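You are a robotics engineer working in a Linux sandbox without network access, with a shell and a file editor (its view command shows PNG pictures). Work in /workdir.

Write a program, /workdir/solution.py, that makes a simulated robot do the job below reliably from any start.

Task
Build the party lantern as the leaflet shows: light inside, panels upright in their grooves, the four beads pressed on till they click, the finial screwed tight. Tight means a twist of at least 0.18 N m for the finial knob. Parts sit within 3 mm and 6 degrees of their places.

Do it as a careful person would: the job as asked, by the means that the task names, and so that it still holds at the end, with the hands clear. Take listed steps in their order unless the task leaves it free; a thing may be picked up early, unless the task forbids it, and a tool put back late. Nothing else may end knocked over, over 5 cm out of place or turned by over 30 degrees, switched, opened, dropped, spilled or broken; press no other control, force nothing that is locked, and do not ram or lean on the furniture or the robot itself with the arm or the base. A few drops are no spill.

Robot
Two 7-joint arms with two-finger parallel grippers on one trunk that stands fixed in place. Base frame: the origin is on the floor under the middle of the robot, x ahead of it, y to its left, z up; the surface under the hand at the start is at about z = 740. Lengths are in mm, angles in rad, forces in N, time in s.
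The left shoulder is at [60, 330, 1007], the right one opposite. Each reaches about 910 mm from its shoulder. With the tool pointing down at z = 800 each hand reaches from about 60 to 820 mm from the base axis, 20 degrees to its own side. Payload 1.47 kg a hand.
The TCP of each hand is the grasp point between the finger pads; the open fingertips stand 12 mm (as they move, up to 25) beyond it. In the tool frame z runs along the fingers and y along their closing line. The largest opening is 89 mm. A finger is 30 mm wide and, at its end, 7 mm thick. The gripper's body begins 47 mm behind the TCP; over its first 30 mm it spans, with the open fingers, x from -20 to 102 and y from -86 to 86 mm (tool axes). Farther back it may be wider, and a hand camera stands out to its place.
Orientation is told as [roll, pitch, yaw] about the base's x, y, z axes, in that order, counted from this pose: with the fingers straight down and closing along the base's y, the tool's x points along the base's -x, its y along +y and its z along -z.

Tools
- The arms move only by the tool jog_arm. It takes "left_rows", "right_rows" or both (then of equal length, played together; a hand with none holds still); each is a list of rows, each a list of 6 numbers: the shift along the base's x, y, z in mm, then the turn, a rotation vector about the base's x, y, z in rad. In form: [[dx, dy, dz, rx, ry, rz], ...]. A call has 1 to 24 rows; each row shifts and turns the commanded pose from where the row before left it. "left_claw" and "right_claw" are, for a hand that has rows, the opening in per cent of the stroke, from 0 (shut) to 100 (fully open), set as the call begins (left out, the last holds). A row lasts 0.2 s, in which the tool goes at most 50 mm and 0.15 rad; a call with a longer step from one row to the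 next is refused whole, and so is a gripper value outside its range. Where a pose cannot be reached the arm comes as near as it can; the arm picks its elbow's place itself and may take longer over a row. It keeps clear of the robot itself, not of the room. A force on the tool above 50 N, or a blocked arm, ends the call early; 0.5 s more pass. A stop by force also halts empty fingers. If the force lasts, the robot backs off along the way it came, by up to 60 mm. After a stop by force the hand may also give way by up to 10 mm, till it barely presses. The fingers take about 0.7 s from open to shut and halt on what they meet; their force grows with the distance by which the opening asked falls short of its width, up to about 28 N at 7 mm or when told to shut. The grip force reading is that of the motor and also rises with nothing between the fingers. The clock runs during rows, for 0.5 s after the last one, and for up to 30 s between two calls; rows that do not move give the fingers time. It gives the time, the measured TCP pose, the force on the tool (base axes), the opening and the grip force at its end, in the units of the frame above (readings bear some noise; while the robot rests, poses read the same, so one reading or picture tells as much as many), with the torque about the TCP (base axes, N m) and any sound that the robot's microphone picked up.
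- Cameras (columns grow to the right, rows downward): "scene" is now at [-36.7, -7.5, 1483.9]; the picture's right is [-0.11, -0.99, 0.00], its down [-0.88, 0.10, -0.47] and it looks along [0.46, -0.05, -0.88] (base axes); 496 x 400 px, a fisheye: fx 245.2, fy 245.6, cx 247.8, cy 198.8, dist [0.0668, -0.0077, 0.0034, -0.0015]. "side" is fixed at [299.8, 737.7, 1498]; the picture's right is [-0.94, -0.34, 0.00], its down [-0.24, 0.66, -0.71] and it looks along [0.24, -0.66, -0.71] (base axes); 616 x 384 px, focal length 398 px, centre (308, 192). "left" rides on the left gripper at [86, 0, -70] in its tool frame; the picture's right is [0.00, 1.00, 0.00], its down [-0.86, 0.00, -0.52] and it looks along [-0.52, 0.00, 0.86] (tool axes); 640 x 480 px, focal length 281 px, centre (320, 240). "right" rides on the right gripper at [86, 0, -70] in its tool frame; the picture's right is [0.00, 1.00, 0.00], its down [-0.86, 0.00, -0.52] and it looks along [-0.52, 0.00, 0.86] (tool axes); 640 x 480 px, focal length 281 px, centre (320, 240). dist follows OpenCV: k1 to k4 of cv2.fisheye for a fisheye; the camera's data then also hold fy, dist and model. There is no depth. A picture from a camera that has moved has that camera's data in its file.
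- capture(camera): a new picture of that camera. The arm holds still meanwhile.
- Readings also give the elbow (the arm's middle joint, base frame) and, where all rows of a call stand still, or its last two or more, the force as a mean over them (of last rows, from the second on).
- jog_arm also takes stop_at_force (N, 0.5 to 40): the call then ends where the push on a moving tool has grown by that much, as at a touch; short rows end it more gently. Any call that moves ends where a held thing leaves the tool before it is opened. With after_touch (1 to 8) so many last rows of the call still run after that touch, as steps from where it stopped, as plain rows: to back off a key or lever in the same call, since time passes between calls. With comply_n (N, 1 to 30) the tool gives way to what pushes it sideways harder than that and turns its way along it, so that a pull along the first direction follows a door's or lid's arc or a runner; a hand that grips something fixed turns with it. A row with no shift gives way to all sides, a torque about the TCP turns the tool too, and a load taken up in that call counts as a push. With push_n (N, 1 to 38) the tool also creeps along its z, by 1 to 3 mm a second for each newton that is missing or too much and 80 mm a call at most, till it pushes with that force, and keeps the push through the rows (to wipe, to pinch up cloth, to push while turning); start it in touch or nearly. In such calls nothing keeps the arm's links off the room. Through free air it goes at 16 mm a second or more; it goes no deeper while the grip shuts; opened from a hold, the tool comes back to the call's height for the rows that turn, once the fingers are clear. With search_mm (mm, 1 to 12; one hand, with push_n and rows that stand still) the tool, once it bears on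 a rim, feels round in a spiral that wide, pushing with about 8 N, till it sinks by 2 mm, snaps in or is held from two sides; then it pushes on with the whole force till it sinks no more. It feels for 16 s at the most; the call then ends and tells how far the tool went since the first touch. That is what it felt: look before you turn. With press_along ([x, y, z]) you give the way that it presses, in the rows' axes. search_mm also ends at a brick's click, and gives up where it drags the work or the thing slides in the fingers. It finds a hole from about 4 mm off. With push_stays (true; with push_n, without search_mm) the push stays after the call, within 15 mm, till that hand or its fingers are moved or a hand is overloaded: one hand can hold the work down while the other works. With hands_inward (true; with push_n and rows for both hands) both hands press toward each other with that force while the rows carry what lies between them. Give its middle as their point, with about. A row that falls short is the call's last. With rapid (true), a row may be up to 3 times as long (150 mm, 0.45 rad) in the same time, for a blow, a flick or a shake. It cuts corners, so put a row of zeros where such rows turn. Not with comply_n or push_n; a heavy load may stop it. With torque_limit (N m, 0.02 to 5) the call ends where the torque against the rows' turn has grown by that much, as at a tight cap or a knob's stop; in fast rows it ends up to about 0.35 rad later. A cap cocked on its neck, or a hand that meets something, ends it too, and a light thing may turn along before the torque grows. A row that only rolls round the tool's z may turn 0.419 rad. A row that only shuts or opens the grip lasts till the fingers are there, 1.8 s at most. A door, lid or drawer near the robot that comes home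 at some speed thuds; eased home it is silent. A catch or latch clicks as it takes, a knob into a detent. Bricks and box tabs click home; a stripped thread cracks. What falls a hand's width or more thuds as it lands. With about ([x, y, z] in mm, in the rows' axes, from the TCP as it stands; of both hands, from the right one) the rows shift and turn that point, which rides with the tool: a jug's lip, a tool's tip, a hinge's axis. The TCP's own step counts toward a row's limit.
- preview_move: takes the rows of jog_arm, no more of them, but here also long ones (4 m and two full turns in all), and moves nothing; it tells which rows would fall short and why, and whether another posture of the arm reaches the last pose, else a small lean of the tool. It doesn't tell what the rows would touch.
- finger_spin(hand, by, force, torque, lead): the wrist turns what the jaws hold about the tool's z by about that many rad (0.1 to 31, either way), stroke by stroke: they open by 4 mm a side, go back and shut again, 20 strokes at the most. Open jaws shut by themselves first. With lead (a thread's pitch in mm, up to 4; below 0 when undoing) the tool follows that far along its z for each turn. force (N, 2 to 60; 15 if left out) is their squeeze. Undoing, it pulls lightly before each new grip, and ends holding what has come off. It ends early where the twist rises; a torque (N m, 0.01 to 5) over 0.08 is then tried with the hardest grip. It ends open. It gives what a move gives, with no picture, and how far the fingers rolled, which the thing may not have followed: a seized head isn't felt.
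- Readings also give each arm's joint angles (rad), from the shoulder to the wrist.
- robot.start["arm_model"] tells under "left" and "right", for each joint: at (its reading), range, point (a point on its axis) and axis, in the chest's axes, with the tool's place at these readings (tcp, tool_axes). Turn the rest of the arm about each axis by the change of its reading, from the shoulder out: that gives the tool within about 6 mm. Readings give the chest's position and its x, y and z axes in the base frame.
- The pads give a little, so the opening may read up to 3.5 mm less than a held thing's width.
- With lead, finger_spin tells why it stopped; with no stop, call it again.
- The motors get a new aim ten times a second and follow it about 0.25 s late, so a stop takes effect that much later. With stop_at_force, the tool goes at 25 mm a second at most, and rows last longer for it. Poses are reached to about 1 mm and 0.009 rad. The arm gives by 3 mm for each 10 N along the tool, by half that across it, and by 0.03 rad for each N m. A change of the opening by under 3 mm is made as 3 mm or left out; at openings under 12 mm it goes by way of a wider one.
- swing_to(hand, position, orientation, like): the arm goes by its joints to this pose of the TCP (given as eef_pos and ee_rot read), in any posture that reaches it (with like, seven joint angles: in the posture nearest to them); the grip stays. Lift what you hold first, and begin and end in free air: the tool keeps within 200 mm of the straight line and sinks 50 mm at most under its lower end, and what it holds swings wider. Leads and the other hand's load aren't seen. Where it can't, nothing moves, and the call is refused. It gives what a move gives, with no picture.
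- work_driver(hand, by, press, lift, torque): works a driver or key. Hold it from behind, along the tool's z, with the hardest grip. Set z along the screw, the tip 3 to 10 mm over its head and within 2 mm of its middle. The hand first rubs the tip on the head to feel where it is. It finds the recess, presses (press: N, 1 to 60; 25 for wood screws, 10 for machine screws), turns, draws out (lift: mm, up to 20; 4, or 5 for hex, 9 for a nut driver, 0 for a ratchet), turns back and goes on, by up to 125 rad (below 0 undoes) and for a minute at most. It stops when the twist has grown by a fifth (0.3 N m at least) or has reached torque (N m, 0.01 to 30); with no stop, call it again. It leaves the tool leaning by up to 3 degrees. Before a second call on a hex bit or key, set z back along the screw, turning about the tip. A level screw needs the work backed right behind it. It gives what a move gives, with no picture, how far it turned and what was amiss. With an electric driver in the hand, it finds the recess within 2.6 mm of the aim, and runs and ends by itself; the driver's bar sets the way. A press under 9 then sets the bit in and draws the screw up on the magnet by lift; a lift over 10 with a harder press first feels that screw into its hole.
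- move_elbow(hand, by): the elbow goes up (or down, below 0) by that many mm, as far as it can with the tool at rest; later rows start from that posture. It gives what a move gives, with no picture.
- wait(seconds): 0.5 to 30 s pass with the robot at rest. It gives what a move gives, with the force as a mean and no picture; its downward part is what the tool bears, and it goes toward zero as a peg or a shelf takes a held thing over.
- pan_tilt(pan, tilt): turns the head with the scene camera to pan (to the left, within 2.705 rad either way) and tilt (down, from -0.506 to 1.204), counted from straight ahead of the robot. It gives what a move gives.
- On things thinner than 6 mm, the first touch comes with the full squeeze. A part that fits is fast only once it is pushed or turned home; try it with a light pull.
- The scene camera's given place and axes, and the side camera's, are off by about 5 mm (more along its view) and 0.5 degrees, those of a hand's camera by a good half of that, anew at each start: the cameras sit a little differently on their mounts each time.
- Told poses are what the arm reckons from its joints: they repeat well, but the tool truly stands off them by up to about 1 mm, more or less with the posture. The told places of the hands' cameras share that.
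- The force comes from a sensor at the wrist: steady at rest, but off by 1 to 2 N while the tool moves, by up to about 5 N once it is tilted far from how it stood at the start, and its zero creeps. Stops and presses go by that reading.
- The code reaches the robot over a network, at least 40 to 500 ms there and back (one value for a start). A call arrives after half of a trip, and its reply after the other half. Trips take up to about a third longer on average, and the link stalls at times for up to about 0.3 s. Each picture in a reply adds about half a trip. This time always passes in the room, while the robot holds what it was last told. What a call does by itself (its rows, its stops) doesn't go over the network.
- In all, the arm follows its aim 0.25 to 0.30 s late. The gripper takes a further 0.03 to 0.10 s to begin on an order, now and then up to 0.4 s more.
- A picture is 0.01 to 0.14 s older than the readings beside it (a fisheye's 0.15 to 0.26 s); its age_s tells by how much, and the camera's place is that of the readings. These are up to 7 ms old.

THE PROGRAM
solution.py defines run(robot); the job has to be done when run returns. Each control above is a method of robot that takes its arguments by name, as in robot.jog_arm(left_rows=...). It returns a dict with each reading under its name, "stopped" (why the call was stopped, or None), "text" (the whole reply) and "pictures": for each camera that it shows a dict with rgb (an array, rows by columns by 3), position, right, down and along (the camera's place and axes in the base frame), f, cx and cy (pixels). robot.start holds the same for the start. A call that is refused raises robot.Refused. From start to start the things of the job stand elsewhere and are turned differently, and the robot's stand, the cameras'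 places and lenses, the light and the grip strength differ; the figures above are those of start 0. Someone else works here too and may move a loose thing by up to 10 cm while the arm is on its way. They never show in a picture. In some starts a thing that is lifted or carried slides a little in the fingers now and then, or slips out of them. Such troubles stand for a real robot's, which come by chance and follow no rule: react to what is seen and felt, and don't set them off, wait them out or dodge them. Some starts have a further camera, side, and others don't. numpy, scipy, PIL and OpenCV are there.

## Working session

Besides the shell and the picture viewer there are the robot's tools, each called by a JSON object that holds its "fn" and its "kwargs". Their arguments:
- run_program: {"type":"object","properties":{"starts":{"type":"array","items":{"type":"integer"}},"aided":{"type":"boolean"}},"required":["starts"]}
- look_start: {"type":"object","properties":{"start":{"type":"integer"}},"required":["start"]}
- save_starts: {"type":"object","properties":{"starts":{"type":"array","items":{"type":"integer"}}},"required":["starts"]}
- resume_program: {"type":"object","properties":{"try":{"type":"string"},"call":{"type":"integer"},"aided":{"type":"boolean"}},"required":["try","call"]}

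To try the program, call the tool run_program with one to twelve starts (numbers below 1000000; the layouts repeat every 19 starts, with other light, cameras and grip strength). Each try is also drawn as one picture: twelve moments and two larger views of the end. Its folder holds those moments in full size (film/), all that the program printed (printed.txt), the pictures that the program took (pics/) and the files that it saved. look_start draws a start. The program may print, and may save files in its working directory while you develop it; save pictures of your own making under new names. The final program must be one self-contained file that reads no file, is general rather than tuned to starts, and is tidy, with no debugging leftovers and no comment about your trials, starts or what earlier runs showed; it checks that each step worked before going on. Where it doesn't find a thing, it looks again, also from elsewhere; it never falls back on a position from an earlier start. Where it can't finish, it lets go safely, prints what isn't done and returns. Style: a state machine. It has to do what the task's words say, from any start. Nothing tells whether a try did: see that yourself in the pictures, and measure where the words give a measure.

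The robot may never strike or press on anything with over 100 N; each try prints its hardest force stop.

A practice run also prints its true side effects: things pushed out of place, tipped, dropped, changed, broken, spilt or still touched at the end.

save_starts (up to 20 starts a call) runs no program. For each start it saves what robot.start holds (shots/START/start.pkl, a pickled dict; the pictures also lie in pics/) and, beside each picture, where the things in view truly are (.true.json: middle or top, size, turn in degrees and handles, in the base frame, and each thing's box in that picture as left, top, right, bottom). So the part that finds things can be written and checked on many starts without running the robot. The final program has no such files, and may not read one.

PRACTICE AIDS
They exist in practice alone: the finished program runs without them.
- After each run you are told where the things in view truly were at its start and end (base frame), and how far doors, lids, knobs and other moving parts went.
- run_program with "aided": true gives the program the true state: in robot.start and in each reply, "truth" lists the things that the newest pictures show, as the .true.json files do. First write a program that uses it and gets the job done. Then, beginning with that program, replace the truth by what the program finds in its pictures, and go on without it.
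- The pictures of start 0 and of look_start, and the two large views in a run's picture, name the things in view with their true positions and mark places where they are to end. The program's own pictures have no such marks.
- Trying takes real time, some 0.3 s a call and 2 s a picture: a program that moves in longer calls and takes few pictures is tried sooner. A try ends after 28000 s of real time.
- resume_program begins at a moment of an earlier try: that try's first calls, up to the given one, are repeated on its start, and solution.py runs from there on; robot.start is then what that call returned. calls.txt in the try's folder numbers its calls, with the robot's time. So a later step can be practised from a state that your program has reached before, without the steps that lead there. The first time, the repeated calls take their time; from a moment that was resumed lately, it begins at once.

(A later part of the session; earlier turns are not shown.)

```bash
cd /workdir; cat src/f_scene.py src/g_plan.py
```

```text
# ------------------------------------------------------------------ the scene

Sighting = namedtuple("Sighting", "colour kind fit")


class Thing:
    """A loose part; it is sure once its height and tilt are known well enough to take it."""

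    def __init__(self, kind, at, sure):
        self.kind, self.pose, self.sure = kind, at, sure
        self.failed = []        # the arms and tool poses with which it could not be taken

    @property
    def middle(self):
        return apply(self.pose, self.kind.shape.middle)


def grid(centre, radius, step=4.0):
    """Level points around a centre, at the mat's height."""
    offsets = np.mgrid[-radius:radius + 1:step, -radius:radius + 1:step].reshape(2, -1).T
    offsets = offsets[np.hypot(*offsets.T) <= radius]
    return np.c_[offsets + centre[:2], np.full(len(offsets), MAT)]


class Scene:
    """Where the lantern, the loose parts and the things around them are."""

    SEEN, FOUND = 0.42, 0.5         # the support that confirms a known thing, and a new one

    def __init__(self):
        self.base, self.mat = upright((500, 0, MAT)), None
        self.built, self.lantern = [], BASE.shape
        self.fixtures, self.loose = [], []

    def bodies(self, without=None):
        return ([(self.lantern, self.base), *self.fixtures]
                + [(thing.kind.shape, thing.pose) for thing in self.loose if thing is not without])

    def missing(self, kind):
        return kind.count > sum(item.kind is kind for item in self.built + self.loose)

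    def add_to_lantern(self, step):
        self.built.append(step)
        self.lantern = joined([(BASE.shape, np.eye(4))] + [(kind.shape, place) for kind, place in self.built])

    # ---- the ground

    def beyond_mat(self, points):
        """How far the points lie outside the mat's outline; below 0 inside."""
        if self.mat is None:
            return np.full(len(points), -np.inf)
        over = np.abs(apply(inverse(self.mat), points)[:, :2] - MAT_MIDDLE) - MAT_HALF + MAT_CORNER
        return np.linalg.norm(np.maximum(over, 0), axis=1) + np.minimum(over.max(1), 0) - MAT_CORNER

    def ground(self, points, margin=0.0):
        return np.where(self.beyond_mat(points) < margin, MAT, TABLE)

    def headroom(self, shape, at, margin=0.0):
        points = apply(at, shape.wire)
        return float((points[:, 2] - self.ground(points, margin)).min())

    def spots(self, centre, radius):
        """Points on the mat and the table around a centre."""
        spots = grid(centre, radius)
        spots[:, 2] = self.ground(spots)
        return spots[self.beyond_mat(spots) < 220]

    def at_rest(self, kind, at):
        """The nearest pose in which the part stands or lies level on the ground."""
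        middle, ups = apply(at, kind.shape.middle), []
        for rest, _ in kind.rests:
            for twin in kind.twins(at) if kind.period else [kind.twins(at)[0]]:
                ups.append((rotation_onto(twin[:3, :3] @ rest[2, :3], Z), twin))
        lean, twin = min(ups, key=lambda item: np.linalg.norm(item[0]))
        at = pose(middle, turn(lean) @ twin[:3, :3]) @ pose(-kind.shape.middle)
        return raised(at, self.ground(middle[None])[0] - apply(at, kind.shape.corners)[:, 2].min())

    def stands_on_mat(self, kind, at):
        return (tilt_of(at) < 0.01 and abs(at[2, 3] - MAT) < 1.5
                and self.beyond_mat(apply(at, kind.shape.corners)).max() < 0)

    def has_room(self, shape, at):
        """Whether no known body takes up this place."""
        inner = apply(at, [centre for centre, _ in shape.balls])
        return all(clearance(shape, at, other, there, 1.0) > -3 and other.distance(apply(inverse(there), inner), 1.0) > 0
                   for other, there in self.bodies() if other not in HOLDERS.values())

    # ---- finding and following things

    def fit_resting(self, kind, guess, pictures, others):
        """Fits a loose part, level on the ground unless the pictures speak against that."""
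        free = Fit(kind.shape, guess, pictures, [5, 5, 4, 0.2, 0.2, 0.2], others)
        if 0.3 < free.support < 0.75:
            free = Fit(kind.shape, free.pose, pictures, [5, 5, 4, 0.2, 0.2, 0.2], others)
        level = max((Fit(kind.shape, self.at_rest(kind, at), pictures, [4, 4, 0.3, 0.002, 0.002, 0.2], others)
                     for at in (guess, free.pose)), key=lambda fit: fit.support)
        free.support -= 0.06 + 0.1 * max(0.0, -0.7 - self.headroom(kind.shape, free.pose))
        if level.support < free.support:
            return free
        level.pose = self.at_rest(kind, level.pose)
        return level

    def identify(self, kind, guess, pictures, others, evidence):
        """The best fit near a guess, with how well the colours agree with it and its kind."""
        if kind not in KNOBS:
            fit = self.fit_resting(kind, guess, pictures, others)
            return Sighting(evidence.score(kind, fit.pose)[0], kind, fit)
        middle = apply(guess, kind.shape.middle)
        patches = Patches(evidence, middle)
        guesses = [(knob, patches.centred(knob.shape, at)) for knob in KNOBS for at in knob.ways_to_lie(middle)]
        guesses.sort(key=lambda item: -patches.compare(item[0].shape, item[1])[0])
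        fits = [(knob, self.fit_resting(knob, at, pictures, others)) for knob, at in [(kind, guess), *guesses[:4]]]
        return max((Sighting(patches.compare(knob.shape, fit.pose)[0], knob, fit) for knob, fit in fits),
                   key=lambda seen: seen.colour + seen.fit.support)

    def sightings(self, kind, pictures, spots, thing=None):
        """Parts of the kind on the spots, and where the thing was last, the surest first."""
        others = self.bodies(thing)
        evidence = Evidence(pictures, others)
        guesses = evidence.search(kind, spots, 0.35, 2 if thing else kind.count + 4) + ([thing.pose] if thing else [])
        found = [self.identify(kind, guess, pictures, others, evidence) for guess in guesses]
        for g, s in zip(guesses, found): note("candidate", s.kind.name, g, s.fit.pose, s.fit.support, s.fit.count, s.colour)  #dev
        return sorted((seen for seen in found if seen.fit.support > self.SEEN and seen.colour > 0.35
                       and seen.fit.count > 20), key=lambda seen: -seen.fit.support - 0.5 * seen.colour)

    def find(self, kinds, pictures, spots):
        """Adds missing parts that the pictures show."""
        for sought in kinds:
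            for _, kind, fit in self.sightings(sought, pictures, spots) if self.missing(sought) else ():
                if fit.support > self.FOUND and self.missing(kind) and self.has_room(kind.shape, fit.pose):
                    sure = fit.support > 0.65 and self.stands_on_mat(kind, fit.pose)
                    self.loose.append(Thing(kind, fit.pose, sure))
                    note("found", kind.name, fit.pose, fit.support)  #dev

    def find_lantern(self, pictures, radius, held=()):
        """Seeks the lantern around its last place by the widest part on its top."""
        kind, place = [(BASE, np.eye(4)), *(step for step in self.built if step.kind in (FRAME, LARGE_ROOF))][-1]
        others, spots = [*self.bodies()[1:], *held], grid(self.base[:3, 3], radius) + place[:3, 3]
        fits = [Fit(self.lantern, BASE.nearest(at @ inverse(place), self.base), pictures,
                    [8, 8, 4, 0.01, 0.01, 0.1], others, reaches=(12, 8, 5, 3, 2))
                for at in Evidence(pictures, others).search(kind, spots, 0.2, 4)]
        note("find lantern", *[item for fit in fits for item in (fit.pose, fit.support)])  #dev
        best = max(fits, key=lambda fit: fit.support, default=None)
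        if best is None or best.support < self.FOUND:
            return False
        self.base = upright((*best.pose[:2, 3], MAT), yaw_of(best.pose))
        return True

    def find_store(self, pictures):
        """Finds the rows of posts and panels, which also tell where the mat lies."""
        others = self.bodies()
        spots = grid(self.base[:3, 3], 420, 6.0)
        fits = [Fit(STORE.shape, guess, pictures, [6, 6, 0.5, 0.002, 0.002, 0.04], others)
                for guess in Evidence(pictures, others).search(STORE, spots, most=3)]
        note("store", *[item for fit in fits for item in (fit.pose, fit.support)])  #dev
        best = max(fits, key=lambda fit: fit.support, default=None)
        if best is None or best.support < 0.35:
            return False
        self.mat = upright((*best.pose[:2, 3], MAT), yaw_of(best.pose))
        self.fixtures += [(HOLDERS[kind], self.mat @ place) for kind, place in STORED]
        self.loose += [Thing(kind, self.mat @ place, True) for kind, place in STORED]
        return True

    def find_leaflet(self, pictures):
        spots = grid(self.base[:3, 3], 480, 8.0) + Z * (TABLE - MAT)
        for at in Evidence(pictures, self.bodies()).search(LEAFLET, spots, 0.55, 1):
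            self.fixtures.append((LEAFLET.shape, at))
            note("leaflet", at)  #dev

    def track(self, thing, picture):
        """Follows a loose part into a new picture; gives whether it is still about there."""
        fit = Fit(thing.kind.shape, thing.pose, [picture], [3, 3, 0.4, 0.001, 0.001, 0.1], self.bodies(thing))
        note("track", thing.kind.name, fit.pose, fit.support, fit.count, "moved", apart(fit.pose, thing.pose))  #dev
        if fit.support > self.SEEN:
            thing.pose = raised(fit.pose, thing.pose[2, 3] - fit.pose[2, 3])
        return fit.support > self.SEEN

    def fit_held(self, kind, held, picture):
        """Fits a part in the fingers; it may have slid there, and a long one may have swung."""
        tool, others, long = picture.tool, self.bodies(), kind in (POST, PANEL)

        def fitted(guess, swing):
            spread = [1, 0.4, 1, 0.004, swing if long else 1e-4, 0.004]
            return Fit(kind.shape, guess, [picture], spread, others, tool[:3, :3], (5, 4, 3, 2))

        still = fitted(tool @ held, 0.005)
        note("held", inverse(tool) @ still.pose, still.support, still.level_support, still.count)  #dev
        if still.support + still.level_support > 1.45:
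            return still
        slips = np.mgrid[-3:3.1, -10:28, -0.48:0.49:0.015] if long else np.mgrid[-1:1.1, -4:13, 0:1]
        slips = slips.reshape(3, -1).T      # across, down and swing
        pivot = tool @ pose(Z * (tip_reach(picture.opening) - 10))
        poses = np.tile(pivot, (len(slips), 1, 1))
        poses[:, :3, :3] = tool[:3, :3] @ Rotation.from_rotvec(slips[:, 2:] * Y).as_matrix()
        poses[:, :3, 3] += slips[:, :2] @ (unit(np.cross(tool[:3, 1], Z)), -Z)
        poses = poses @ inverse(pivot) @ tool @ held
        scores = level_scores(picture, kind.shape, still.pose, [*others, *picture.hand()], poses)
        scores -= np.abs(slips) @ (0.02, 0.003, 0.25)
        fits = [(0.0, still)]
        for straight in [True] * 3 + [False] * 12 * long:
            index = np.where(straight & (np.abs(slips[:, 2]) > 1e-6), -2, scores).argmax()
            fits.append((0.12 if straight else 0.22, fitted(poses[index], 0.005 if straight else 0.02)))
            scores[(np.abs(slips - slips[index]) < (4, 2.5, 0.03)).all(1)] = -1
        best = max(fits, key=lambda item: item[1].support + item[1].level_support - item[0])[1]
        if best is not still: note("slid", inverse(tool) @ best.pose, best.support, best.level_support, best.count)  #dev
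        return best

    def track_lantern(self, pictures, held=()):
        guess = upright((*self.base[:2, 3], MAT), yaw_of(self.base))
        fit = Fit(self.lantern, guess, pictures, [2, 2, 0.6, 0.002, 0.002, 0.02], [*self.bodies()[1:], *held],
                  reaches=(6, 4, 3, 2))
        note("lantern", fit.pose, fit.support, fit.count)  #dev
        if fit.support > self.SEEN:
            self.base = fit.pose
        return fit.support > self.SEEN


class Obstacles:
    """Bodies to keep clear of."""

    def __init__(self, bodies):
        self.bodies = bodies
        corners = [apply(at, shape.corners) for shape, at in bodies]
        self.lows, self.highs = np.array([c.min(0) for c in corners]), np.array([c.max(0) for c in corners])

    def room(self, bodies, limit):
        """How near the bodies come to any obstacle, up to limit."""
        least = limit
        for shape, at in bodies:
            corners = apply(at, shape.corners)
            near = ((self.lows < corners.max(0) + limit) & (self.highs > corners.min(0) - limit)).all(1)
            for index in np.flatnonzero(near):
                least = min(least, clearance(shape, at, *self.bodies[index], limit))
        return least


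# ------------------------------------------------------------------ planning

GAP = 14.0          # how much wider than a part the fingers open
HOVER = 8.0         # a part is lined up this far above the lantern's top

Hold = namedtuple("Hold", "cost lean tool")         # tool is the tool's pose in the part's frame
End = namedtuple("End", "cost part lift")           # a part's pose, left or reached by a straight lift
Plan = namedtuple("Plan", "arm seen hold pick put seats")       # seen: the part's pose when it was planned


@functools.lru_cache(maxsize=None)
def holds_of(kind):
    """The ways to hold a kind of part; the first has the tool on the part's axis."""
    grip, holds = GRIPS[kind], []
    fingers, rest = hand_shapes(round(grip.width + 3))
    for lean in np.radians([0, 10, 20, 30] + [45, 60, 70, 80, 90] * (len(kind.rests) > 1)):
        pads = [(edge, bite) for edge in (0, 4, 8) for bite in (grip.bite, 5)]
        if not lean:
            pads = [(edge, grip.bite) for edge in ((0,) if kind.period else (0, -8, 8))]
        for side in (1, -1) if lean else (1,):
            axes = turn(Y * side * lean) @ DOWN
            for slide in grip.slides:
                for edge, bite in pads:
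                    tool = pose(grip.touch + X * slide + axes @ (side * edge, 0, bite - tip_reach(grip.width)), axes)
                    if (clearance(fingers, tool, kind.shape, np.eye(4), 2) > 0.7
                            and clearance(rest, tool, kind.shape, np.eye(4), 5) > 3):
                        holds.append(Hold(0.05 * abs(edge) + 0.1 * (grip.bite - bite) + 0.02 * abs(slide), lean, tool))
    return holds


class Planner:
    """Chooses an arm and a hold for a part, and ways through the air."""

    def __init__(self, scene, arms):
        self.scene, self.arms, self.working = scene, arms, None

    def hand_over_to(self, arm):
        """Makes this the working arm, once the other one is out of the way."""
        for other in self.arms:
            if other is not arm:
                self.park(other)
        if arm.wound and not arm.load:
            self.park(arm)
        self.working = arm

    def park(self, arm):
        if apart(arm.tool, arm.parking()) > 20 or arm.wound:
            self.working = arm
            if arm.follow(self.route(arm, arm.parking(), arm.opening)):
                raise Trouble(f"the {arm.side} arm was stopped: {arm.stopped}")
            arm.swing_to_parking()

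    def obstacles(self, without=None):
        return Obstacles(self.scene.bodies(without))

    def crowding(self, arm, tool, width, obstacles):
        """How cramped the hand is on its way straight down to this pose; infinite if it has no room."""
        fingers, rest = hand_shapes(round(width + GAP))
        if (self.scene.headroom(hand_shapes(round(width))[0], tool, 1.5) < 0.6
                or self.scene.headroom(fingers, tool, 1.5) < 0.6 or self.scene.headroom(rest, tool, 3) < 6):
            return math.inf
        way = [raised(tool, height) for height in (0, 15, 35, 70)]
        near = obstacles.room([(fingers, at) for at in way], 7)
        if near < 0.6:
            return math.inf
        far = obstacles.room([(rest, at) for at in way] + [(FOREARM, arm.forearm(tool))], 15)
        return math.inf if far < 4 else float(3 * ramp(near, 7, 0) + 3 * ramp(far, 15, 3))

    @staticmethod
    def ranked(arm, hold, ends):
        """The ends that the arm reaches with this hold, the easiest first, as (cost, end)."""
        costs = [(end.cost + arm.strain(end.part @ hold.tool), end) for end in ends
                 if arm.span(raised(end.part, end.lift) @ hold.tool) <= arm.SPAN]
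        return sorted((item for item in costs if item[0] < math.inf), key=lambda item: item[0])

    def easiest(self, arm, hold, ranked, width, obstacles, banned):
        best = (math.inf, None)
        for cost, end in ranked:
            tool = end.part @ hold.tool
            if cost >= best[0]:
                break
            if not any(other is arm and np.less(gap_between(tool, at), (40, 0.2)).all() for other, at in banned):
                best = min(best, (cost + self.crowding(arm, tool, width, obstacles), end), key=lambda item: item[0])
        return best

    def transfer(self, thing, holds, puts, seats):
        """The easiest plan that takes the thing to one of puts(hold), or None."""
        kind, obstacles, queue, banned = thing.kind, self.obstacles(thing), [], list(thing.failed)
        top, width = apply(thing.pose, kind.shape.corners)[:, 2].max(), GRIPS[kind].width
        fingers = hand_shapes(round(width + GAP))[0]
        skews = (0.0, 0.2, -0.2, 0.4, -0.4) if kind in KNOBS and tilt_of(thing.pose) > 1 else (0.0,)
        twins = [(8 * abs(skew), upright(thing.middle, skew) @ shifted(twin, -thing.middle))    # the fingers square it
                 for twin in kind.twins(thing.pose) if abs(twin[2, 1]) < 0.6 for skew in skews]
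        for hold in holds:
            picks = [End(cost, twin, max(45.0, top + 20 - apply(twin @ hold.tool, fingers.corners)[:, 2].min()))
                     for cost, twin in twins if (twin @ hold.tool)[2, 2] < -0.4]
            for arm in self.arms:
                ends = [self.ranked(arm, hold, picks)]
                ends.append(self.ranked(arm, hold, puts(hold)) if ends[0] else [])
                if all(ends):
                    own = hold._replace(cost=hold.cost + 0.5 * (arm is not self.working))
                    queue.append((own.cost + ends[0][0][0] + ends[1][0][0], len(queue), arm, own, ends, None))
        heapq.heapify(queue)
        while queue and len(banned) < 20:
            cost, order, arm, hold, ends, plan = heapq.heappop(queue)
            if plan is None:
                pick = self.easiest(arm, hold, ends[0], width, obstacles, banned)
                put = self.easiest(arm, hold, ends[1], width, obstacles, banned) if pick[1] else pick
                if put[1]:
                    plan = Plan(arm, thing.pose, hold, pick[1], put[1], seats)
                    heapq.heappush(queue, (hold.cost + pick[0] + put[0], order, arm, hold, ends, plan))
                continue
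            self.hand_over_to(arm)
            beyond = self.beyond_reach(plan)
            note("plan", kind.name, arm.side, cost, "lean", math.degrees(hold.lean), hold.cost, plan.pick.part @ hold.tool, plan.put.part @ hold.tool, "ok" if beyond is None else "no")  #dev
            if beyond is None:
                return plan
            banned.append((arm, beyond))
            queue = [item[:5] + (None,) for item in queue] + [(cost, order, arm, hold, ends, None)]
            heapq.heapify(queue)
        return None

    @staticmethod
    def beyond_reach(plan):
        """Asks the robot; gives the first of the plan's two tool poses that it can't reach."""
        arm, way = plan.arm, []
        at, twist = arm.aim, arm.twist
        for end in (plan.pick, plan.put):
            tool = end.part @ plan.hold.tool
            hover = raised(tool, end.lift)
            level = max(at[2, 3], hover[2, 3])
            sweep = arm.sweep(raised(at, level - at[2, 3]), raised(hover, level - hover[2, 3]), twist, 6)
            way += [*map(arm.within_reach, sweep), hover, tool, hover]
            if not arm.can_follow(way):
                return tool
            at, twist = hover, arm.twist_of(hover)
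        return None

    def free_spots(self, thing, most=5):
        """Roomy places on the mat, well apart from each other."""
        scene, obstacles = self.scene, self.obstacles(thing)
        spots = grid(apply(scene.mat, (*MAT_MIDDLE, 0)), 400, 25.0)
        room = -scene.beyond_mat(spots) + 10
        for low, high in zip(obstacles.lows, obstacles.highs):
            outside = np.maximum(low - spots, spots - high)[:, :2].clip(0)
            room = np.minimum(room, np.linalg.norm(outside, axis=1))
        worth = np.minimum(room, 90) - 0.03 * np.linalg.norm(spots - thing.middle, axis=1)
        chosen = []
        for index in np.argsort(-worth):
            if (len(chosen) < most and room[index] > thing.kind.shape.high[0] + 20
                    and all(np.linalg.norm(spots[index] - spot) > 70 for spot in chosen)):
                chosen.append(spots[index])
        return chosen

    def set_downs(self, kind, hold, spots, poses):
        """Ends that leave the part on one of the spots, turned as one of the (cost, pose) pairs."""
        fingers, ends = hand_shapes(round(GRIPS[kind].width))[0], []
        for cost, at in poses:
            foot = apply(at, kind.shape.corners)[:, 2].min()
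            drop = max(0.0, foot + 1.5 - apply(at @ hold.tool, fingers.corners)[:, 2].min())
            if drop < 5 and (at @ hold.tool)[2, 2] < -0.4:
                ends += [End(cost + 0.3 * drop, upright(spot + Z * (drop - foot), yaw) @ at, 40.0)
                         for spot in spots for yaw in np.arange(0, FULL, FULL / 12)]
        return ends

    def to_lantern(self, thing, place):
        kind, scene = thing.kind, self.scene
        lift = scene.lantern.high[2] + HOVER - place[2, 3]
        ends = [End(0.0, twin, lift) for twin in kind.twins(scene.base @ place)]
        holds = [hold for hold in holds_of(kind) if hold.lean < (0.8 if kind is POST else 0.55)]
        return self.transfer(thing, holds[:1] if kind is FINIAL else holds, lambda hold: ends, True)

    def to_its_foot(self, thing):
        """Stands the part on a free spot; a squat one rights itself from a slant."""
        kind, spots = thing.kind, self.free_spots(thing)
        slants = (0.0,) if kind.period else (0.0, 0.17, -0.17, 0.32, -0.32, 0.47, -0.47)
        poses = [(5 * abs(slant), pose(axes=turn(Y * slant))) for slant in slants]
        return self.transfer(thing, holds_of(kind), lambda hold: self.set_downs(kind, hold, spots, poses), False)

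    def to_a_better_place(self, thing):
        """Lays the part on a free spot as it lies now, but turned another way."""
        kind, spots = thing.kind, self.free_spots(thing)
        poses = [(0.0, pose(axes=turn(Y * side * QUARTER))) for side in (1, -1)]
        return self.transfer(thing, holds_of(kind), lambda hold: self.set_downs(kind, hold, spots, poses), False)

    def route(self, arm, goal, opening):
        """A way up, across and down to the goal; a long one passes higher than the lantern's top."""
        other = next(other for other in self.arms if other is not arm)
        obstacles = Obstacles(self.scene.bodies() + [(PALM, other.tool), (FOREARM, other.forearm(other.tool))])
        carried = [*arm.load, *((shape, np.eye(4)) for shape in hand_shapes(round(opening)))]
        start = arm.aim
        floor = MAT + (self.scene.lantern.high[2] if apart(start, goal) > 130 else 15)
        wanted = 18 if apart(start, goal) > 20 or gap_between(start, goal)[1] > 0.3 else 4

        def room(tool):
            bodies = [(shape, tool @ at) for shape, at in carried]
            above = min(apply(at, shape.corners)[:, 2].min() for shape, at in bodies) - floor
            return above if above < wanted else obstacles.room(bodies + [(FOREARM, arm.forearm(tool))], 20)

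        for level in np.arange(max(start[2, 3], goal[2, 3]), 1250, 20):
            first, last = (raised(at, level - at[2, 3]) for at in (start, goal))
            across = [arm.within_reach(at) for at in [first, *arm.sweep(first, last, arm.twist)]]
            if all(room(at) >= wanted for at in across[::-1]):
                rises, sinks = (int(level - at[2, 3] > 3) for at in (start, goal))
                return across[:1] * (2 * rises) + across[1:] + across[-1:] * sinks + [goal]
        raise Trouble(f"the {arm.side} arm has no free way")

    def view(self, arm, point, height, twist):
        """A pose from which the arm's camera sees the point well, at least this high above it."""
        tool = arm.posed(point + Z * height, twist)
        obstacles, hand = self.obstacles(), hand_shapes(round(STROKE))
        for extra in range(0, 300, 15):
            at = arm.within_reach(shifted(tool, Z * extra + tool[:3, 0] * (0.45 * (height + extra) - 55)))
            if obstacles.room([(shape, at) for shape in hand], 25) >= 25:
                break
        return at
```

```bash
cd /workdir; cat src/h_build.py
```

```text
# ------------------------------------------------------------------ the state machine

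class Builder:
    """Each state is a method that does its share of the work and gives the next state."""

    TRIES = 10          # for each part
    HOME = 2.5          # how near a part has to be to its place
    TWIST = 0.25        # N m, for the finial

    def __init__(self, robot):
        self.robot, self.scene = robot, Scene()
        self.arms = [Arm(robot, "left"), Arm(robot, "right")]
        self.planner = Planner(self.scene, self.arms)
        self.state, self.todo, self.tries = "begin", list(STEPS), 0
        self.unmeasured, self.views = list(self.arms), []
        self.thing = self.plan = self.lost_at = None
        self.afterwards, self.doubts = None, []

    def run(self):
        while self.state:
            mark(self)  #dev
            try:
                self.state = getattr(self, self.state)()
            except (Trouble, self.robot.Refused) as trouble:
                print(f"{self.state}: {trouble}")
                note("TROUBLE", trouble)  #dev
                self.tries += 1
                ending = {"give_up": "finish", "finish": None}
                self.state = ending.get(self.state, "recover" if self.tries < self.TRIES + 4 else "give_up")
        left = [f"{name} ({count})" for name, count in Counter(step.kind.name for step in self.todo).items()]
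        print("Not done: " + ", ".join(left + self.doubts) if left + self.doubts else "The lantern is built.")

    # ---- helpers

    @property
    def arm(self):
        return self.planner.working

    @property
    def step(self):
        return self.todo[0]

    @property
    def width(self):
        return GRIPS[self.thing.kind].width

    @property
    def held(self):
        """The held part's pose in the tool's frame, or None."""
        return self.plan.arm.load[0][1] if self.plan and self.plan.arm.load else None

    @held.setter
    def held(self, at):
        self.plan.arm.load = [] if at is None else [(self.thing.kind.shape, at)]

    def travel(self, arm, goal, opening=None):
        self.planner.hand_over_to(arm)
        arm.move(self.planner.route(arm, goal, max(arm.opening, opening or 0)), opening)

    def look_at(self, point, height, twist=None, arm=None):
        if arm is None:
            arm = min((arm for arm in self.arms if not arm.load),
                      key=lambda a: np.linalg.norm(point - a.shoulder) - 150 * (a is self.arm))
        if twist is None:
            twist = float(np.clip(arm.twist, -2, 2))
        self.travel(arm, self.planner.view(arm, point, height, twist), STROKE)
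        return arm.look()

    def look_again(self, point, height):
        """Looks at the point from another side."""
        return self.look_at(point, height, self.arm.twist - math.copysign(1.6, self.arm.twist), self.arm)

    def seek(self, pictures, centre, radius):
        self.scene.find((LARGE_ROOF, FRAME, SMALL_ROOF, LIGHT, POST, PANEL, BEAD, FINIAL), pictures,
                        self.scene.spots(centre, radius))

    def lose(self, thing):
        self.lost_at = thing.middle
        self.scene.loose.remove(thing)
        return "choose"

    def holding(self):
        return abs(self.plan.arm.opening - self.width) < min(5.0, 0.6 * self.width)

    def expect_held(self):
        if not self.holding():
            raise Trouble(f"the {self.thing.kind.name} has left the fingers")

    def see_held(self):
        """Takes a picture, and measures in it how the part sits in the fingers."""
        self.expect_held()
        picture = self.arm.look()
        fit = self.scene.fit_held(self.thing.kind, self.held, picture)
        if fit.support > 0.35:
            held, planned = inverse(picture.tool) @ fit.pose, inverse(self.plan.hold.tool)
            if fit.level_support < 0.3:
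                held[[0, 2], 3] = self.held[[0, 2], 3]
            self.held = pose(held[:3, 3], planned[:3, :3]) if gap_between(held, planned)[1] < 0.02 else held
        return picture

    def sees_lantern(self, picture):
        """Measures where the lantern stands, which may have been pushed."""
        scene, held = self.scene, [(shape, picture.tool @ at) for shape, at in self.arm.load]
        return scene.track_lantern([picture], held) or (scene.find_lantern([picture], 130, held)
                                                        and scene.track_lantern([picture], held))

    def pick_pose(self):
        """The pose in which the part is to be taken, moved as it has been seen to move since the plan was made."""
        return self.thing.kind.nearest(self.thing.pose, self.plan.seen) @ inverse(self.plan.seen) @ self.plan.pick.part

    def goal(self):
        """The pose in which the part is to be left."""
        if not self.plan.seats:
            return self.plan.put.part
        depth = RIMS[self.thing.kind][0]
        entry = self.scene.base @ raised(self.step.place, depth)
        return self.thing.kind.nearest(upright(entry[:3, 3] - Z * depth, yaw_of(entry)), self.plan.put.part)

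    def short_by(self):
        """How far the held part is above its place."""
        return (self.plan.arm.tool @ self.held)[2, 3] - self.goal()[2, 3]

    def let_go(self):
        """Opens the fingers and lifts them off the part."""
        arm, thing = self.arm, self.thing
        thing.pose, thing.sure, self.held = arm.tool @ self.held, False, None
        self.scene.loose.append(thing)
        arm.set_fingers(self.width + GAP)
        arm.rise()

    # ---- states: finding

    def begin(self):
        """Finds the base in the first pictures, or else by looking over the table."""
        if self.scene.find_lantern([arm.picture(self.robot.start["pictures"][arm.side]) for arm in self.arms], 400):
            return "measure"
        self.afterwards = "measure"
        return "relocate"

    def relocate(self):
        """Looks for the lantern from above, further and further from its last place."""
        scene = self.scene
        for shift in ((0, 0), (-90, 90), (-90, -90), (60, 200), (60, -200), (-150, 300), (-150, -300)):
            point = np.r_[scene.base[:2, 3] + shift, MAT]
            if scene.find_lantern([self.look_at(point, scene.lantern.high[2] + 80)], 400):
                return self.afterwards
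        self.tries += 3
        raise Trouble("the lantern is not in view")

    def measure(self):
        """Measures one arm's camera on the base, and has it look over its side of the kit."""
        scene, arm = self.scene, self.unmeasured[0]
        views, side = [], math.copysign(1, arm.twist)
        for twist in (1.9, 0.3, -1.4):
            views.append(self.look_at(scene.base[:3, 3], 195, side * twist, arm))
        if not scene.find_lantern(views[-1:], 140):
            self.tries, self.afterwards = self.tries + 1, "choose"
            return "relocate"
        base, support = calibrate(views, scene.base)
        note("calibrated", arm.side, base, support, step_between(MOUNT, views[0].mount) * [1, 1, 1, 1e3, 1e3, 1e3])  #dev
        if support < 0.5:
            raise Trouble("the views of the base don't agree")
        scene.base, arm.mount = base, views[0].mount
        views += [self.look_at(base[:3, 3] + (-60, across * arm.sign, 0), 215, None, arm) for across in (200, 380)]
        self.views += views
        self.unmeasured.remove(arm)
        return "choose"

    def take_stock(self):
        """Finds the mat, the leaflet and the parts in the pictures taken so far."""
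        scene = self.scene
        if not scene.find_store(self.views):
            self.views = [self.look_at(scene.base[:3, 3] + 230 * heading(self.tries + k * FULL / 6), 220)
                          for k in range(6)]
            raise Trouble("the posts and panels were not found")
        scene.find_leaflet(self.views)
        self.seek(self.views, apply(scene.mat, (*MAT_MIDDLE, 0)), 520)
        self.views, self.tries = [], 0
        return "choose"

    def search(self):
        """Looks where a part was last seen and, if there is no other of its kind, all over the mat and around it."""
        scene, kind = self.scene, self.step.kind
        points = [apply(scene.mat, (*(MAT_MIDDLE + (x, y)), 0)) for x in (-130, 110) for y in range(-380, 381, 190)]
        point = np.r_[(self.arm.tool[:3, 3] if self.lost_at is None else self.lost_at)[:2], MAT]
        self.lost_at = None
        while True:
            pictures = []
            for look in (self.look_at, self.look_again):
                if scene.missing(kind):
                    pictures.append(look(point, 165))
                    self.seek(pictures, point, 260)
            if any(thing.kind is kind for thing in scene.loose):
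                return "choose"
            if not points:
                self.tries += 4
                raise Trouble(f"the {kind.name} was not found")
            points.sort(key=lambda p: -np.linalg.norm(p - point))
            point = points.pop()

    def inspect(self):
        """Looks closely, from two sides, at a part that lies or leans."""
        scene, thing = self.scene, self.thing
        point = np.r_[thing.middle[:2], MAT]
        pictures = [self.look_at(point, 90), self.look_again(point, 90)]
        found = scene.sightings(thing.kind, pictures, scene.spots(point, 24), thing)
        if not found:
            self.tries += 1
            return self.lose(thing)
        thing.kind, thing.pose, thing.sure = found[0].kind, found[0].fit.pose, True
        note("inspected", thing.kind.name, thing.pose, found[0].fit.support, found[0].colour, "headroom", scene.headroom(thing.kind.shape, thing.pose))  #dev
        return "choose"

    def choose(self):
        """Picks a part for the next step, and plans how to move it."""
        if not self.todo or self.tries >= self.TRIES:
            return "give_up"
        if self.unmeasured or self.scene.mat is None:
            return "measure" if self.unmeasured else "take_stock"
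        planner, place = self.planner, self.step.place
        things = [thing for thing in self.scene.loose if thing.kind is self.step.kind]
        if not things or self.lost_at is not None:
            return "search"
        target = self.scene.base @ place
        things.sort(key=lambda t: (t is not self.thing, tilt_of(t.pose) > 0.5, abs(t.pose[0, 3] - target[0, 3])))
        for self.thing in things:
            if not self.thing.sure:
                return "inspect"
            self.plan = (planner.to_lantern(self.thing, place) or planner.to_its_foot(self.thing)
                         or planner.to_a_better_place(self.thing))
            if self.plan:
                return "approach"
        if any(thing.failed for thing in things):
            for thing in things:
                thing.failed.clear()
            return "choose"
        self.tries += 2
        raise Trouble(f"there is no way to take the {self.step.kind.name}")

    # ---- states: taking

    def approach(self):
        """Goes above the part, and makes sure that it still is where it was."""
        plan, thing = self.plan, self.thing
        self.travel(plan.arm, raised(plan.pick.part, plan.pick.lift) @ plan.hold.tool, self.width + GAP)
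        self.tries += 1
        if not self.scene.track(thing, self.arm.look()):
            return self.lose(thing)
        distance, angle = gap_between(self.pick_pose(), plan.pick.part)
        if distance > 4 or angle > 0.15:
            thing.sure = self.scene.stands_on_mat(thing.kind, thing.pose)
            return "choose"
        return "grasp"

    def grasp(self):
        """Feels down around the part, closes on it and lifts it."""
        arm, plan, thing = self.arm, self.plan, self.thing
        part = self.pick_pose()
        hover = raised(part, plan.pick.lift) @ plan.hold.tool
        thing.failed.append((arm, plan.pick.part @ plan.hold.tool))
        arm.move([hover])
        if arm.lower(plan.pick.lift, 6):
            if arm.tool[2, 3] > hover[2, 3] - plan.pick.lift + 2.5:
                raise Trouble(f"the fingers met something beside the {thing.kind.name}")
            arm.follow([raised(arm.tool, 1.5)])
        if not self.scene.track(thing, arm.look()) or apart(self.pick_pose(), part) > 3.5:
            raise Trouble(f"the {thing.kind.name} is not between the fingers")
        arm.set_fingers(0)
        if not self.holding():
            raise Trouble(f"the fingers closed to {arm.opening:.0f} mm on the {thing.kind.name}")
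        held = inverse(plan.hold.tool)
        held[[0, 2], 3] = (inverse(arm.tool) @ self.pick_pose())[[0, 2], 3]
        self.held = held
        self.scene.loose.remove(thing)
        if arm.follow([raised(arm.aim, 12), raised(arm.aim, 28)], stop_at_force=20):
            raise Trouble(f"the {thing.kind.name} did not come up")
        arm.move([hover])
        thing.failed.clear()
        self.see_held()
        return "carry"

    def carry(self):
        arm = self.plan.arm
        hover = raised(self.goal(), self.plan.put.lift) @ inverse(self.held)
        if self.plan.seats and arm.span(hover) > arm.SPAN + 4:
            return "take_back"
        self.travel(arm, arm.within_reach(raised(hover, 16)))
        if arm.follow([hover], stop_at_force=6):        # the part may have slid down on the way
            arm.follow([raised(arm.aim, 5)])
        return "line_up" if self.plan.seats else "set_down"

    def take_back(self):
        self.plan = self.plan._replace(put=self.plan.pick, seats=False)
        return "carry"

    def set_down(self):
        """Leaves the part on the mat, to be taken again with a better hold."""
        arm, put = self.arm, self.plan.put
        self.see_held()
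        arm.move([raised(put.part, put.lift) @ inverse(self.held)])
        if arm.lower(put.lift, 4):
            arm.follow([raised(arm.tool, 1.0)])
        self.let_go()
        self.thing.pose = self.scene.at_rest(self.thing.kind, self.thing.pose)
        return "choose"

    # ---- states: placing

    def line_up(self):
        """Brings the held part exactly over its place, as the hand's camera sees both."""
        arm = self.arm
        for _ in range(3):
            if not self.sees_lantern(self.see_held()):
                self.tries, self.afterwards = self.tries + 1, "carry"
                return "relocate" if self.tries < self.TRIES else "take_back"
            wanted = raised(self.goal(), self.plan.put.lift)
            error = step_between(arm.tool @ self.held, wanted)
            note("error", error * [1, 1, 1, 1e3, 1e3, 1e3])  #dev
            if np.abs(error[:2]).max() > 12 or np.abs(error[3:]).max() > 0.15:
                self.tries += 1
                return "carry" if self.tries < self.TRIES else "take_back"
            arm.settle(self.held, wanted, 1.0 if self.thing.kind in (POST, PANEL, FINIAL) else 1.4)
            note("settled", step_between(arm.tool @ self.held, wanted) * [1, 1, 1, 1e3, 1e3, 1e3])  #dev
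            if np.abs(error[:2]).max() < 2.5 and np.abs(error[3:]).max() < 0.025:
                break
        arm.clicked = False
        return "enter" if self.thing.kind is PANEL else "seat"

    def enter(self):
        """Tries a panel's corners on their grooves with a light touch, since a hard one would swing it."""
        arm, last = self.arm, np.zeros(2)
        for shift in np.array([(0, 0), (1.3, 0), (-1.3, 0), (0, 0.9), (0, -0.9), (2.4, 0), (-2.4, 0)]):
            if shift.any():
                above = raised(arm.aim, 4)
                arm.follow([above, above, shifted(above, self.goal()[:3, :2] @ (shift - last))])
            for _ in range(2):
                stopped = arm.creep(self.short_by() - RIMS[PANEL][0] + 7, 3)
                note("crept", shift, self.short_by(), arm.force, arm.torque)  #dev
                self.expect_held()
                if not stopped:
                    return "seat"
            last = shift
        raise Trouble("the panel does not find its grooves")

    def seat(self):
        """Lowers the part till it is home, feeling for the way in where it stays on a rim."""
        arm, kind = self.arm, self.thing.kind
        for _ in range(8):
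            depth = self.short_by()
            arm.lower(depth + 2.5, 6, [depth - rim for rim in RIMS[kind]])
            note("lowered", self.short_by(), arm.force)  #dev
            self.expect_held()
            if self.short_by() < (9.5 if kind in KNOBS else self.HOME):
                return {BEAD: "click", FINIAL: "screw"}.get(kind, "release")
            if self.short_by() > depth - 2:
                depth = self.short_by()
                arm.press(10, 0.4, search_mm=3)
                note("searched", self.short_by(), arm.force)  #dev
                if self.short_by() > max(depth - 2, 9.5 if kind in KNOBS else self.HOME):
                    break
        if self.tries > 1 and self.short_by() < 20 and kind not in KNOBS:
            return "release"        # it may have slid in the fingers unseen; the check will tell
        raise Trouble(f"the {kind.name} stops {self.short_by():.0f} mm short of its place")

    def click(self):
        """Presses the bead on as hard as the fingers can hold it."""
        arm = self.arm
        if not arm.clicked:
            arm.press(17, 1.6, comply_n=2)
            note("pressed", self.short_by(), arm.force, arm.clicked)  #dev
        if self.short_by() > 6 and not arm.clicked:
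            raise Trouble("the bead does not go onto its rod")
        self.let_go()
        return "check" if arm.clicked else "press_home"

    def press_home(self):
        """Presses the bead on with the shut fingertips, harder each time, till it clicks."""
        arm, axes = self.arm, self.arm.aim[:3, :3]
        self.sees_lantern(arm.look())
        top = self.goal()[:3, 3] + Z * BEAD.shape.high[2]
        arm.move([arm.aim, pose(top + Z * 20 - axes[:, 2] * tip_reach(0), axes)], 0)
        if not arm.lower(24, 4, [12]):
            arm.rise(self.width + GAP)
            return "check"
        for force in (24, 31, 38):
            if not arm.clicked:
                arm.press(force, 1.6, comply_n=2)
                note("pressed", force, arm.tool[2, 3] + axes[2, 2] * tip_reach(0) - top[2], arm.force, arm.clicked)  #dev
        for _ in range(5):
            if not arm.clicked and 30 < np.linalg.norm(arm.force) < 46.5:
                arm.jog([np.r_[-Z, 0, 0, 0], np.zeros(6), np.zeros(6)])
                note("pressed more", arm.force, arm.clicked)  #dev
        arm.follow([raised(arm.aim, 20)])
        arm.rise(self.width + GAP)
        self.tries += 3
        return "check" if arm.clicked or self.tries >= self.TRIES - 3 else "press_home"

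    def screw(self):
        """Runs the finial down its thread till it bears."""
        arm, lowest = self.arm, (self.goal() @ inverse(self.held))[2, 3] - 1
        for _ in range(4):
            arm.spin(31, force=20, torque=0.08, lead=1.25)
            note("spun", self.short_by(), arm.force)  #dev
            stopped = arm.stopped
            if arm.tool[2, 3] < lowest:
                arm.move([raised(arm.aim, lowest + 2 - arm.tool[2, 3])])
            if stopped:
                break
        return "tighten"

    def tighten(self):
        """Turns the finial with the hardest grip till the twist is reached, pressing so that the lantern stays put."""
        arm = self.arm
        for _ in range(4):
            if arm.twist < -1.8:
                arm.move(arm.sweep(arm.aim, arm.posed(arm.aim[:3, 3], -0.5), arm.twist))
            arm.set_fingers(0)
            self.expect_held()
            arm.jog([np.r_[0, 0, 0, -0.018 * Z]] * 24, torque_limit=self.TWIST, push_n=4, press_along=[0, 0, -1])
            if "torque" in str(arm.stopped):
                return "release"
            arm.set_fingers(self.width + GAP)
        self.tries += 3
        return "screw" if self.tries < self.TRIES else "give_up"

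    def release(self):
        self.let_go()
        return "check"

    def check(self):
        """Looks whether the part sits in its place, from two sides if in doubt; else it is taken up again."""
        scene, thing, kind, fit = self.scene, self.thing, self.thing.kind, None
        clicked = kind is BEAD and self.plan.arm.clicked
        for look in (self.arm.look, lambda: self.look_again(self.goal()[:3, 3] + Z * kind.shape.high[2], 90)):
            picture = look()
            if not self.sees_lantern(picture):
                continue
            place = kind.nearest(scene.base @ self.step.place, thing.pose)
            fit = max((Fit(kind.shape, raised(place, height), [picture], [0.5, 0.5, 3, 0.01, 0.01, 0.02],
                           scene.bodies(thing)) for height in (0, *RIMS[kind])), key=lambda fit: fit.support)
            note("checked", inverse(place) @ fit.pose, fit.support, fit.count)  #dev
            distance, angle = gap_between(place, fit.pose)
            seen = fit.support > (0.5 if kind is FINIAL else 0.66)
            if clicked or (seen and distance < self.HOME + 0.5 and angle < 0.07):
                self.doubts += ["a bead has not clicked"] * (kind is BEAD and not clicked)
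                scene.loose.remove(thing)
                scene.add_to_lantern(self.todo.pop(0))
                self.tries, self.thing = 0, None
                return "choose"
        self.tries += 1
        if fit is None and self.tries < self.TRIES:
            self.afterwards = "check"
            return "relocate"
        if fit and seen:
            if kind is FINIAL:
                return "finish"     # it hangs on its thread, and lifting it would lift the roofs
            thing.pose, thing.sure = fit.pose, True
        print(f"check: the {kind.name} is not in its place")
        return "choose"

    # ---- states: trouble and the end

    def recover(self):
        """Gets the hand clear, and goes on from what it finds between its fingers."""
        arm = self.arm
        if arm is None:
            return "choose"
        if self.held is not None:
            self.planner.working = arm = self.plan.arm
            if self.holding():
                over_place = apart(arm.tool @ self.held, self.goal()) < 20
                rise = self.plan.put.lift - self.short_by() if over_place else 30
                if not arm.follow([arm.within_reach(raised(arm.aim, max(rise, 5)))], stop_at_force=15):
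                    return "carry" if self.tries < self.TRIES or not self.plan.seats else "take_back"
            self.let_go()
            if self.plan.seats and apart(self.thing.pose, self.goal()) < 20:
                return "check"
            self.lost_at = self.thing.middle
            self.scene.loose.remove(self.thing)
            return "choose"
        if self.thing in self.scene.loose and apart(self.thing.pose, self.scene.base) > 90:
            self.thing.sure = False
            arm.set_fingers(max(arm.opening, self.width + GAP))
        arm.move([arm.within_reach(raised(arm.aim, np.clip(1000 - arm.aim[2, 3], 5, 70)))])
        return "choose"

    def give_up(self):
        """Sets down what is still held, right where it is."""
        if self.held is not None:
            self.planner.working = arm = self.plan.arm
            if self.holding():
                arm.lower(arm.tool[2, 3] - MAT, 4)
            self.let_go()
        return "finish"

    def finish(self):
        """Takes the hands away from the work."""
        for arm in self.arms:
            self.planner.park(arm)


def run(robot):
    Builder(robot).run()
```

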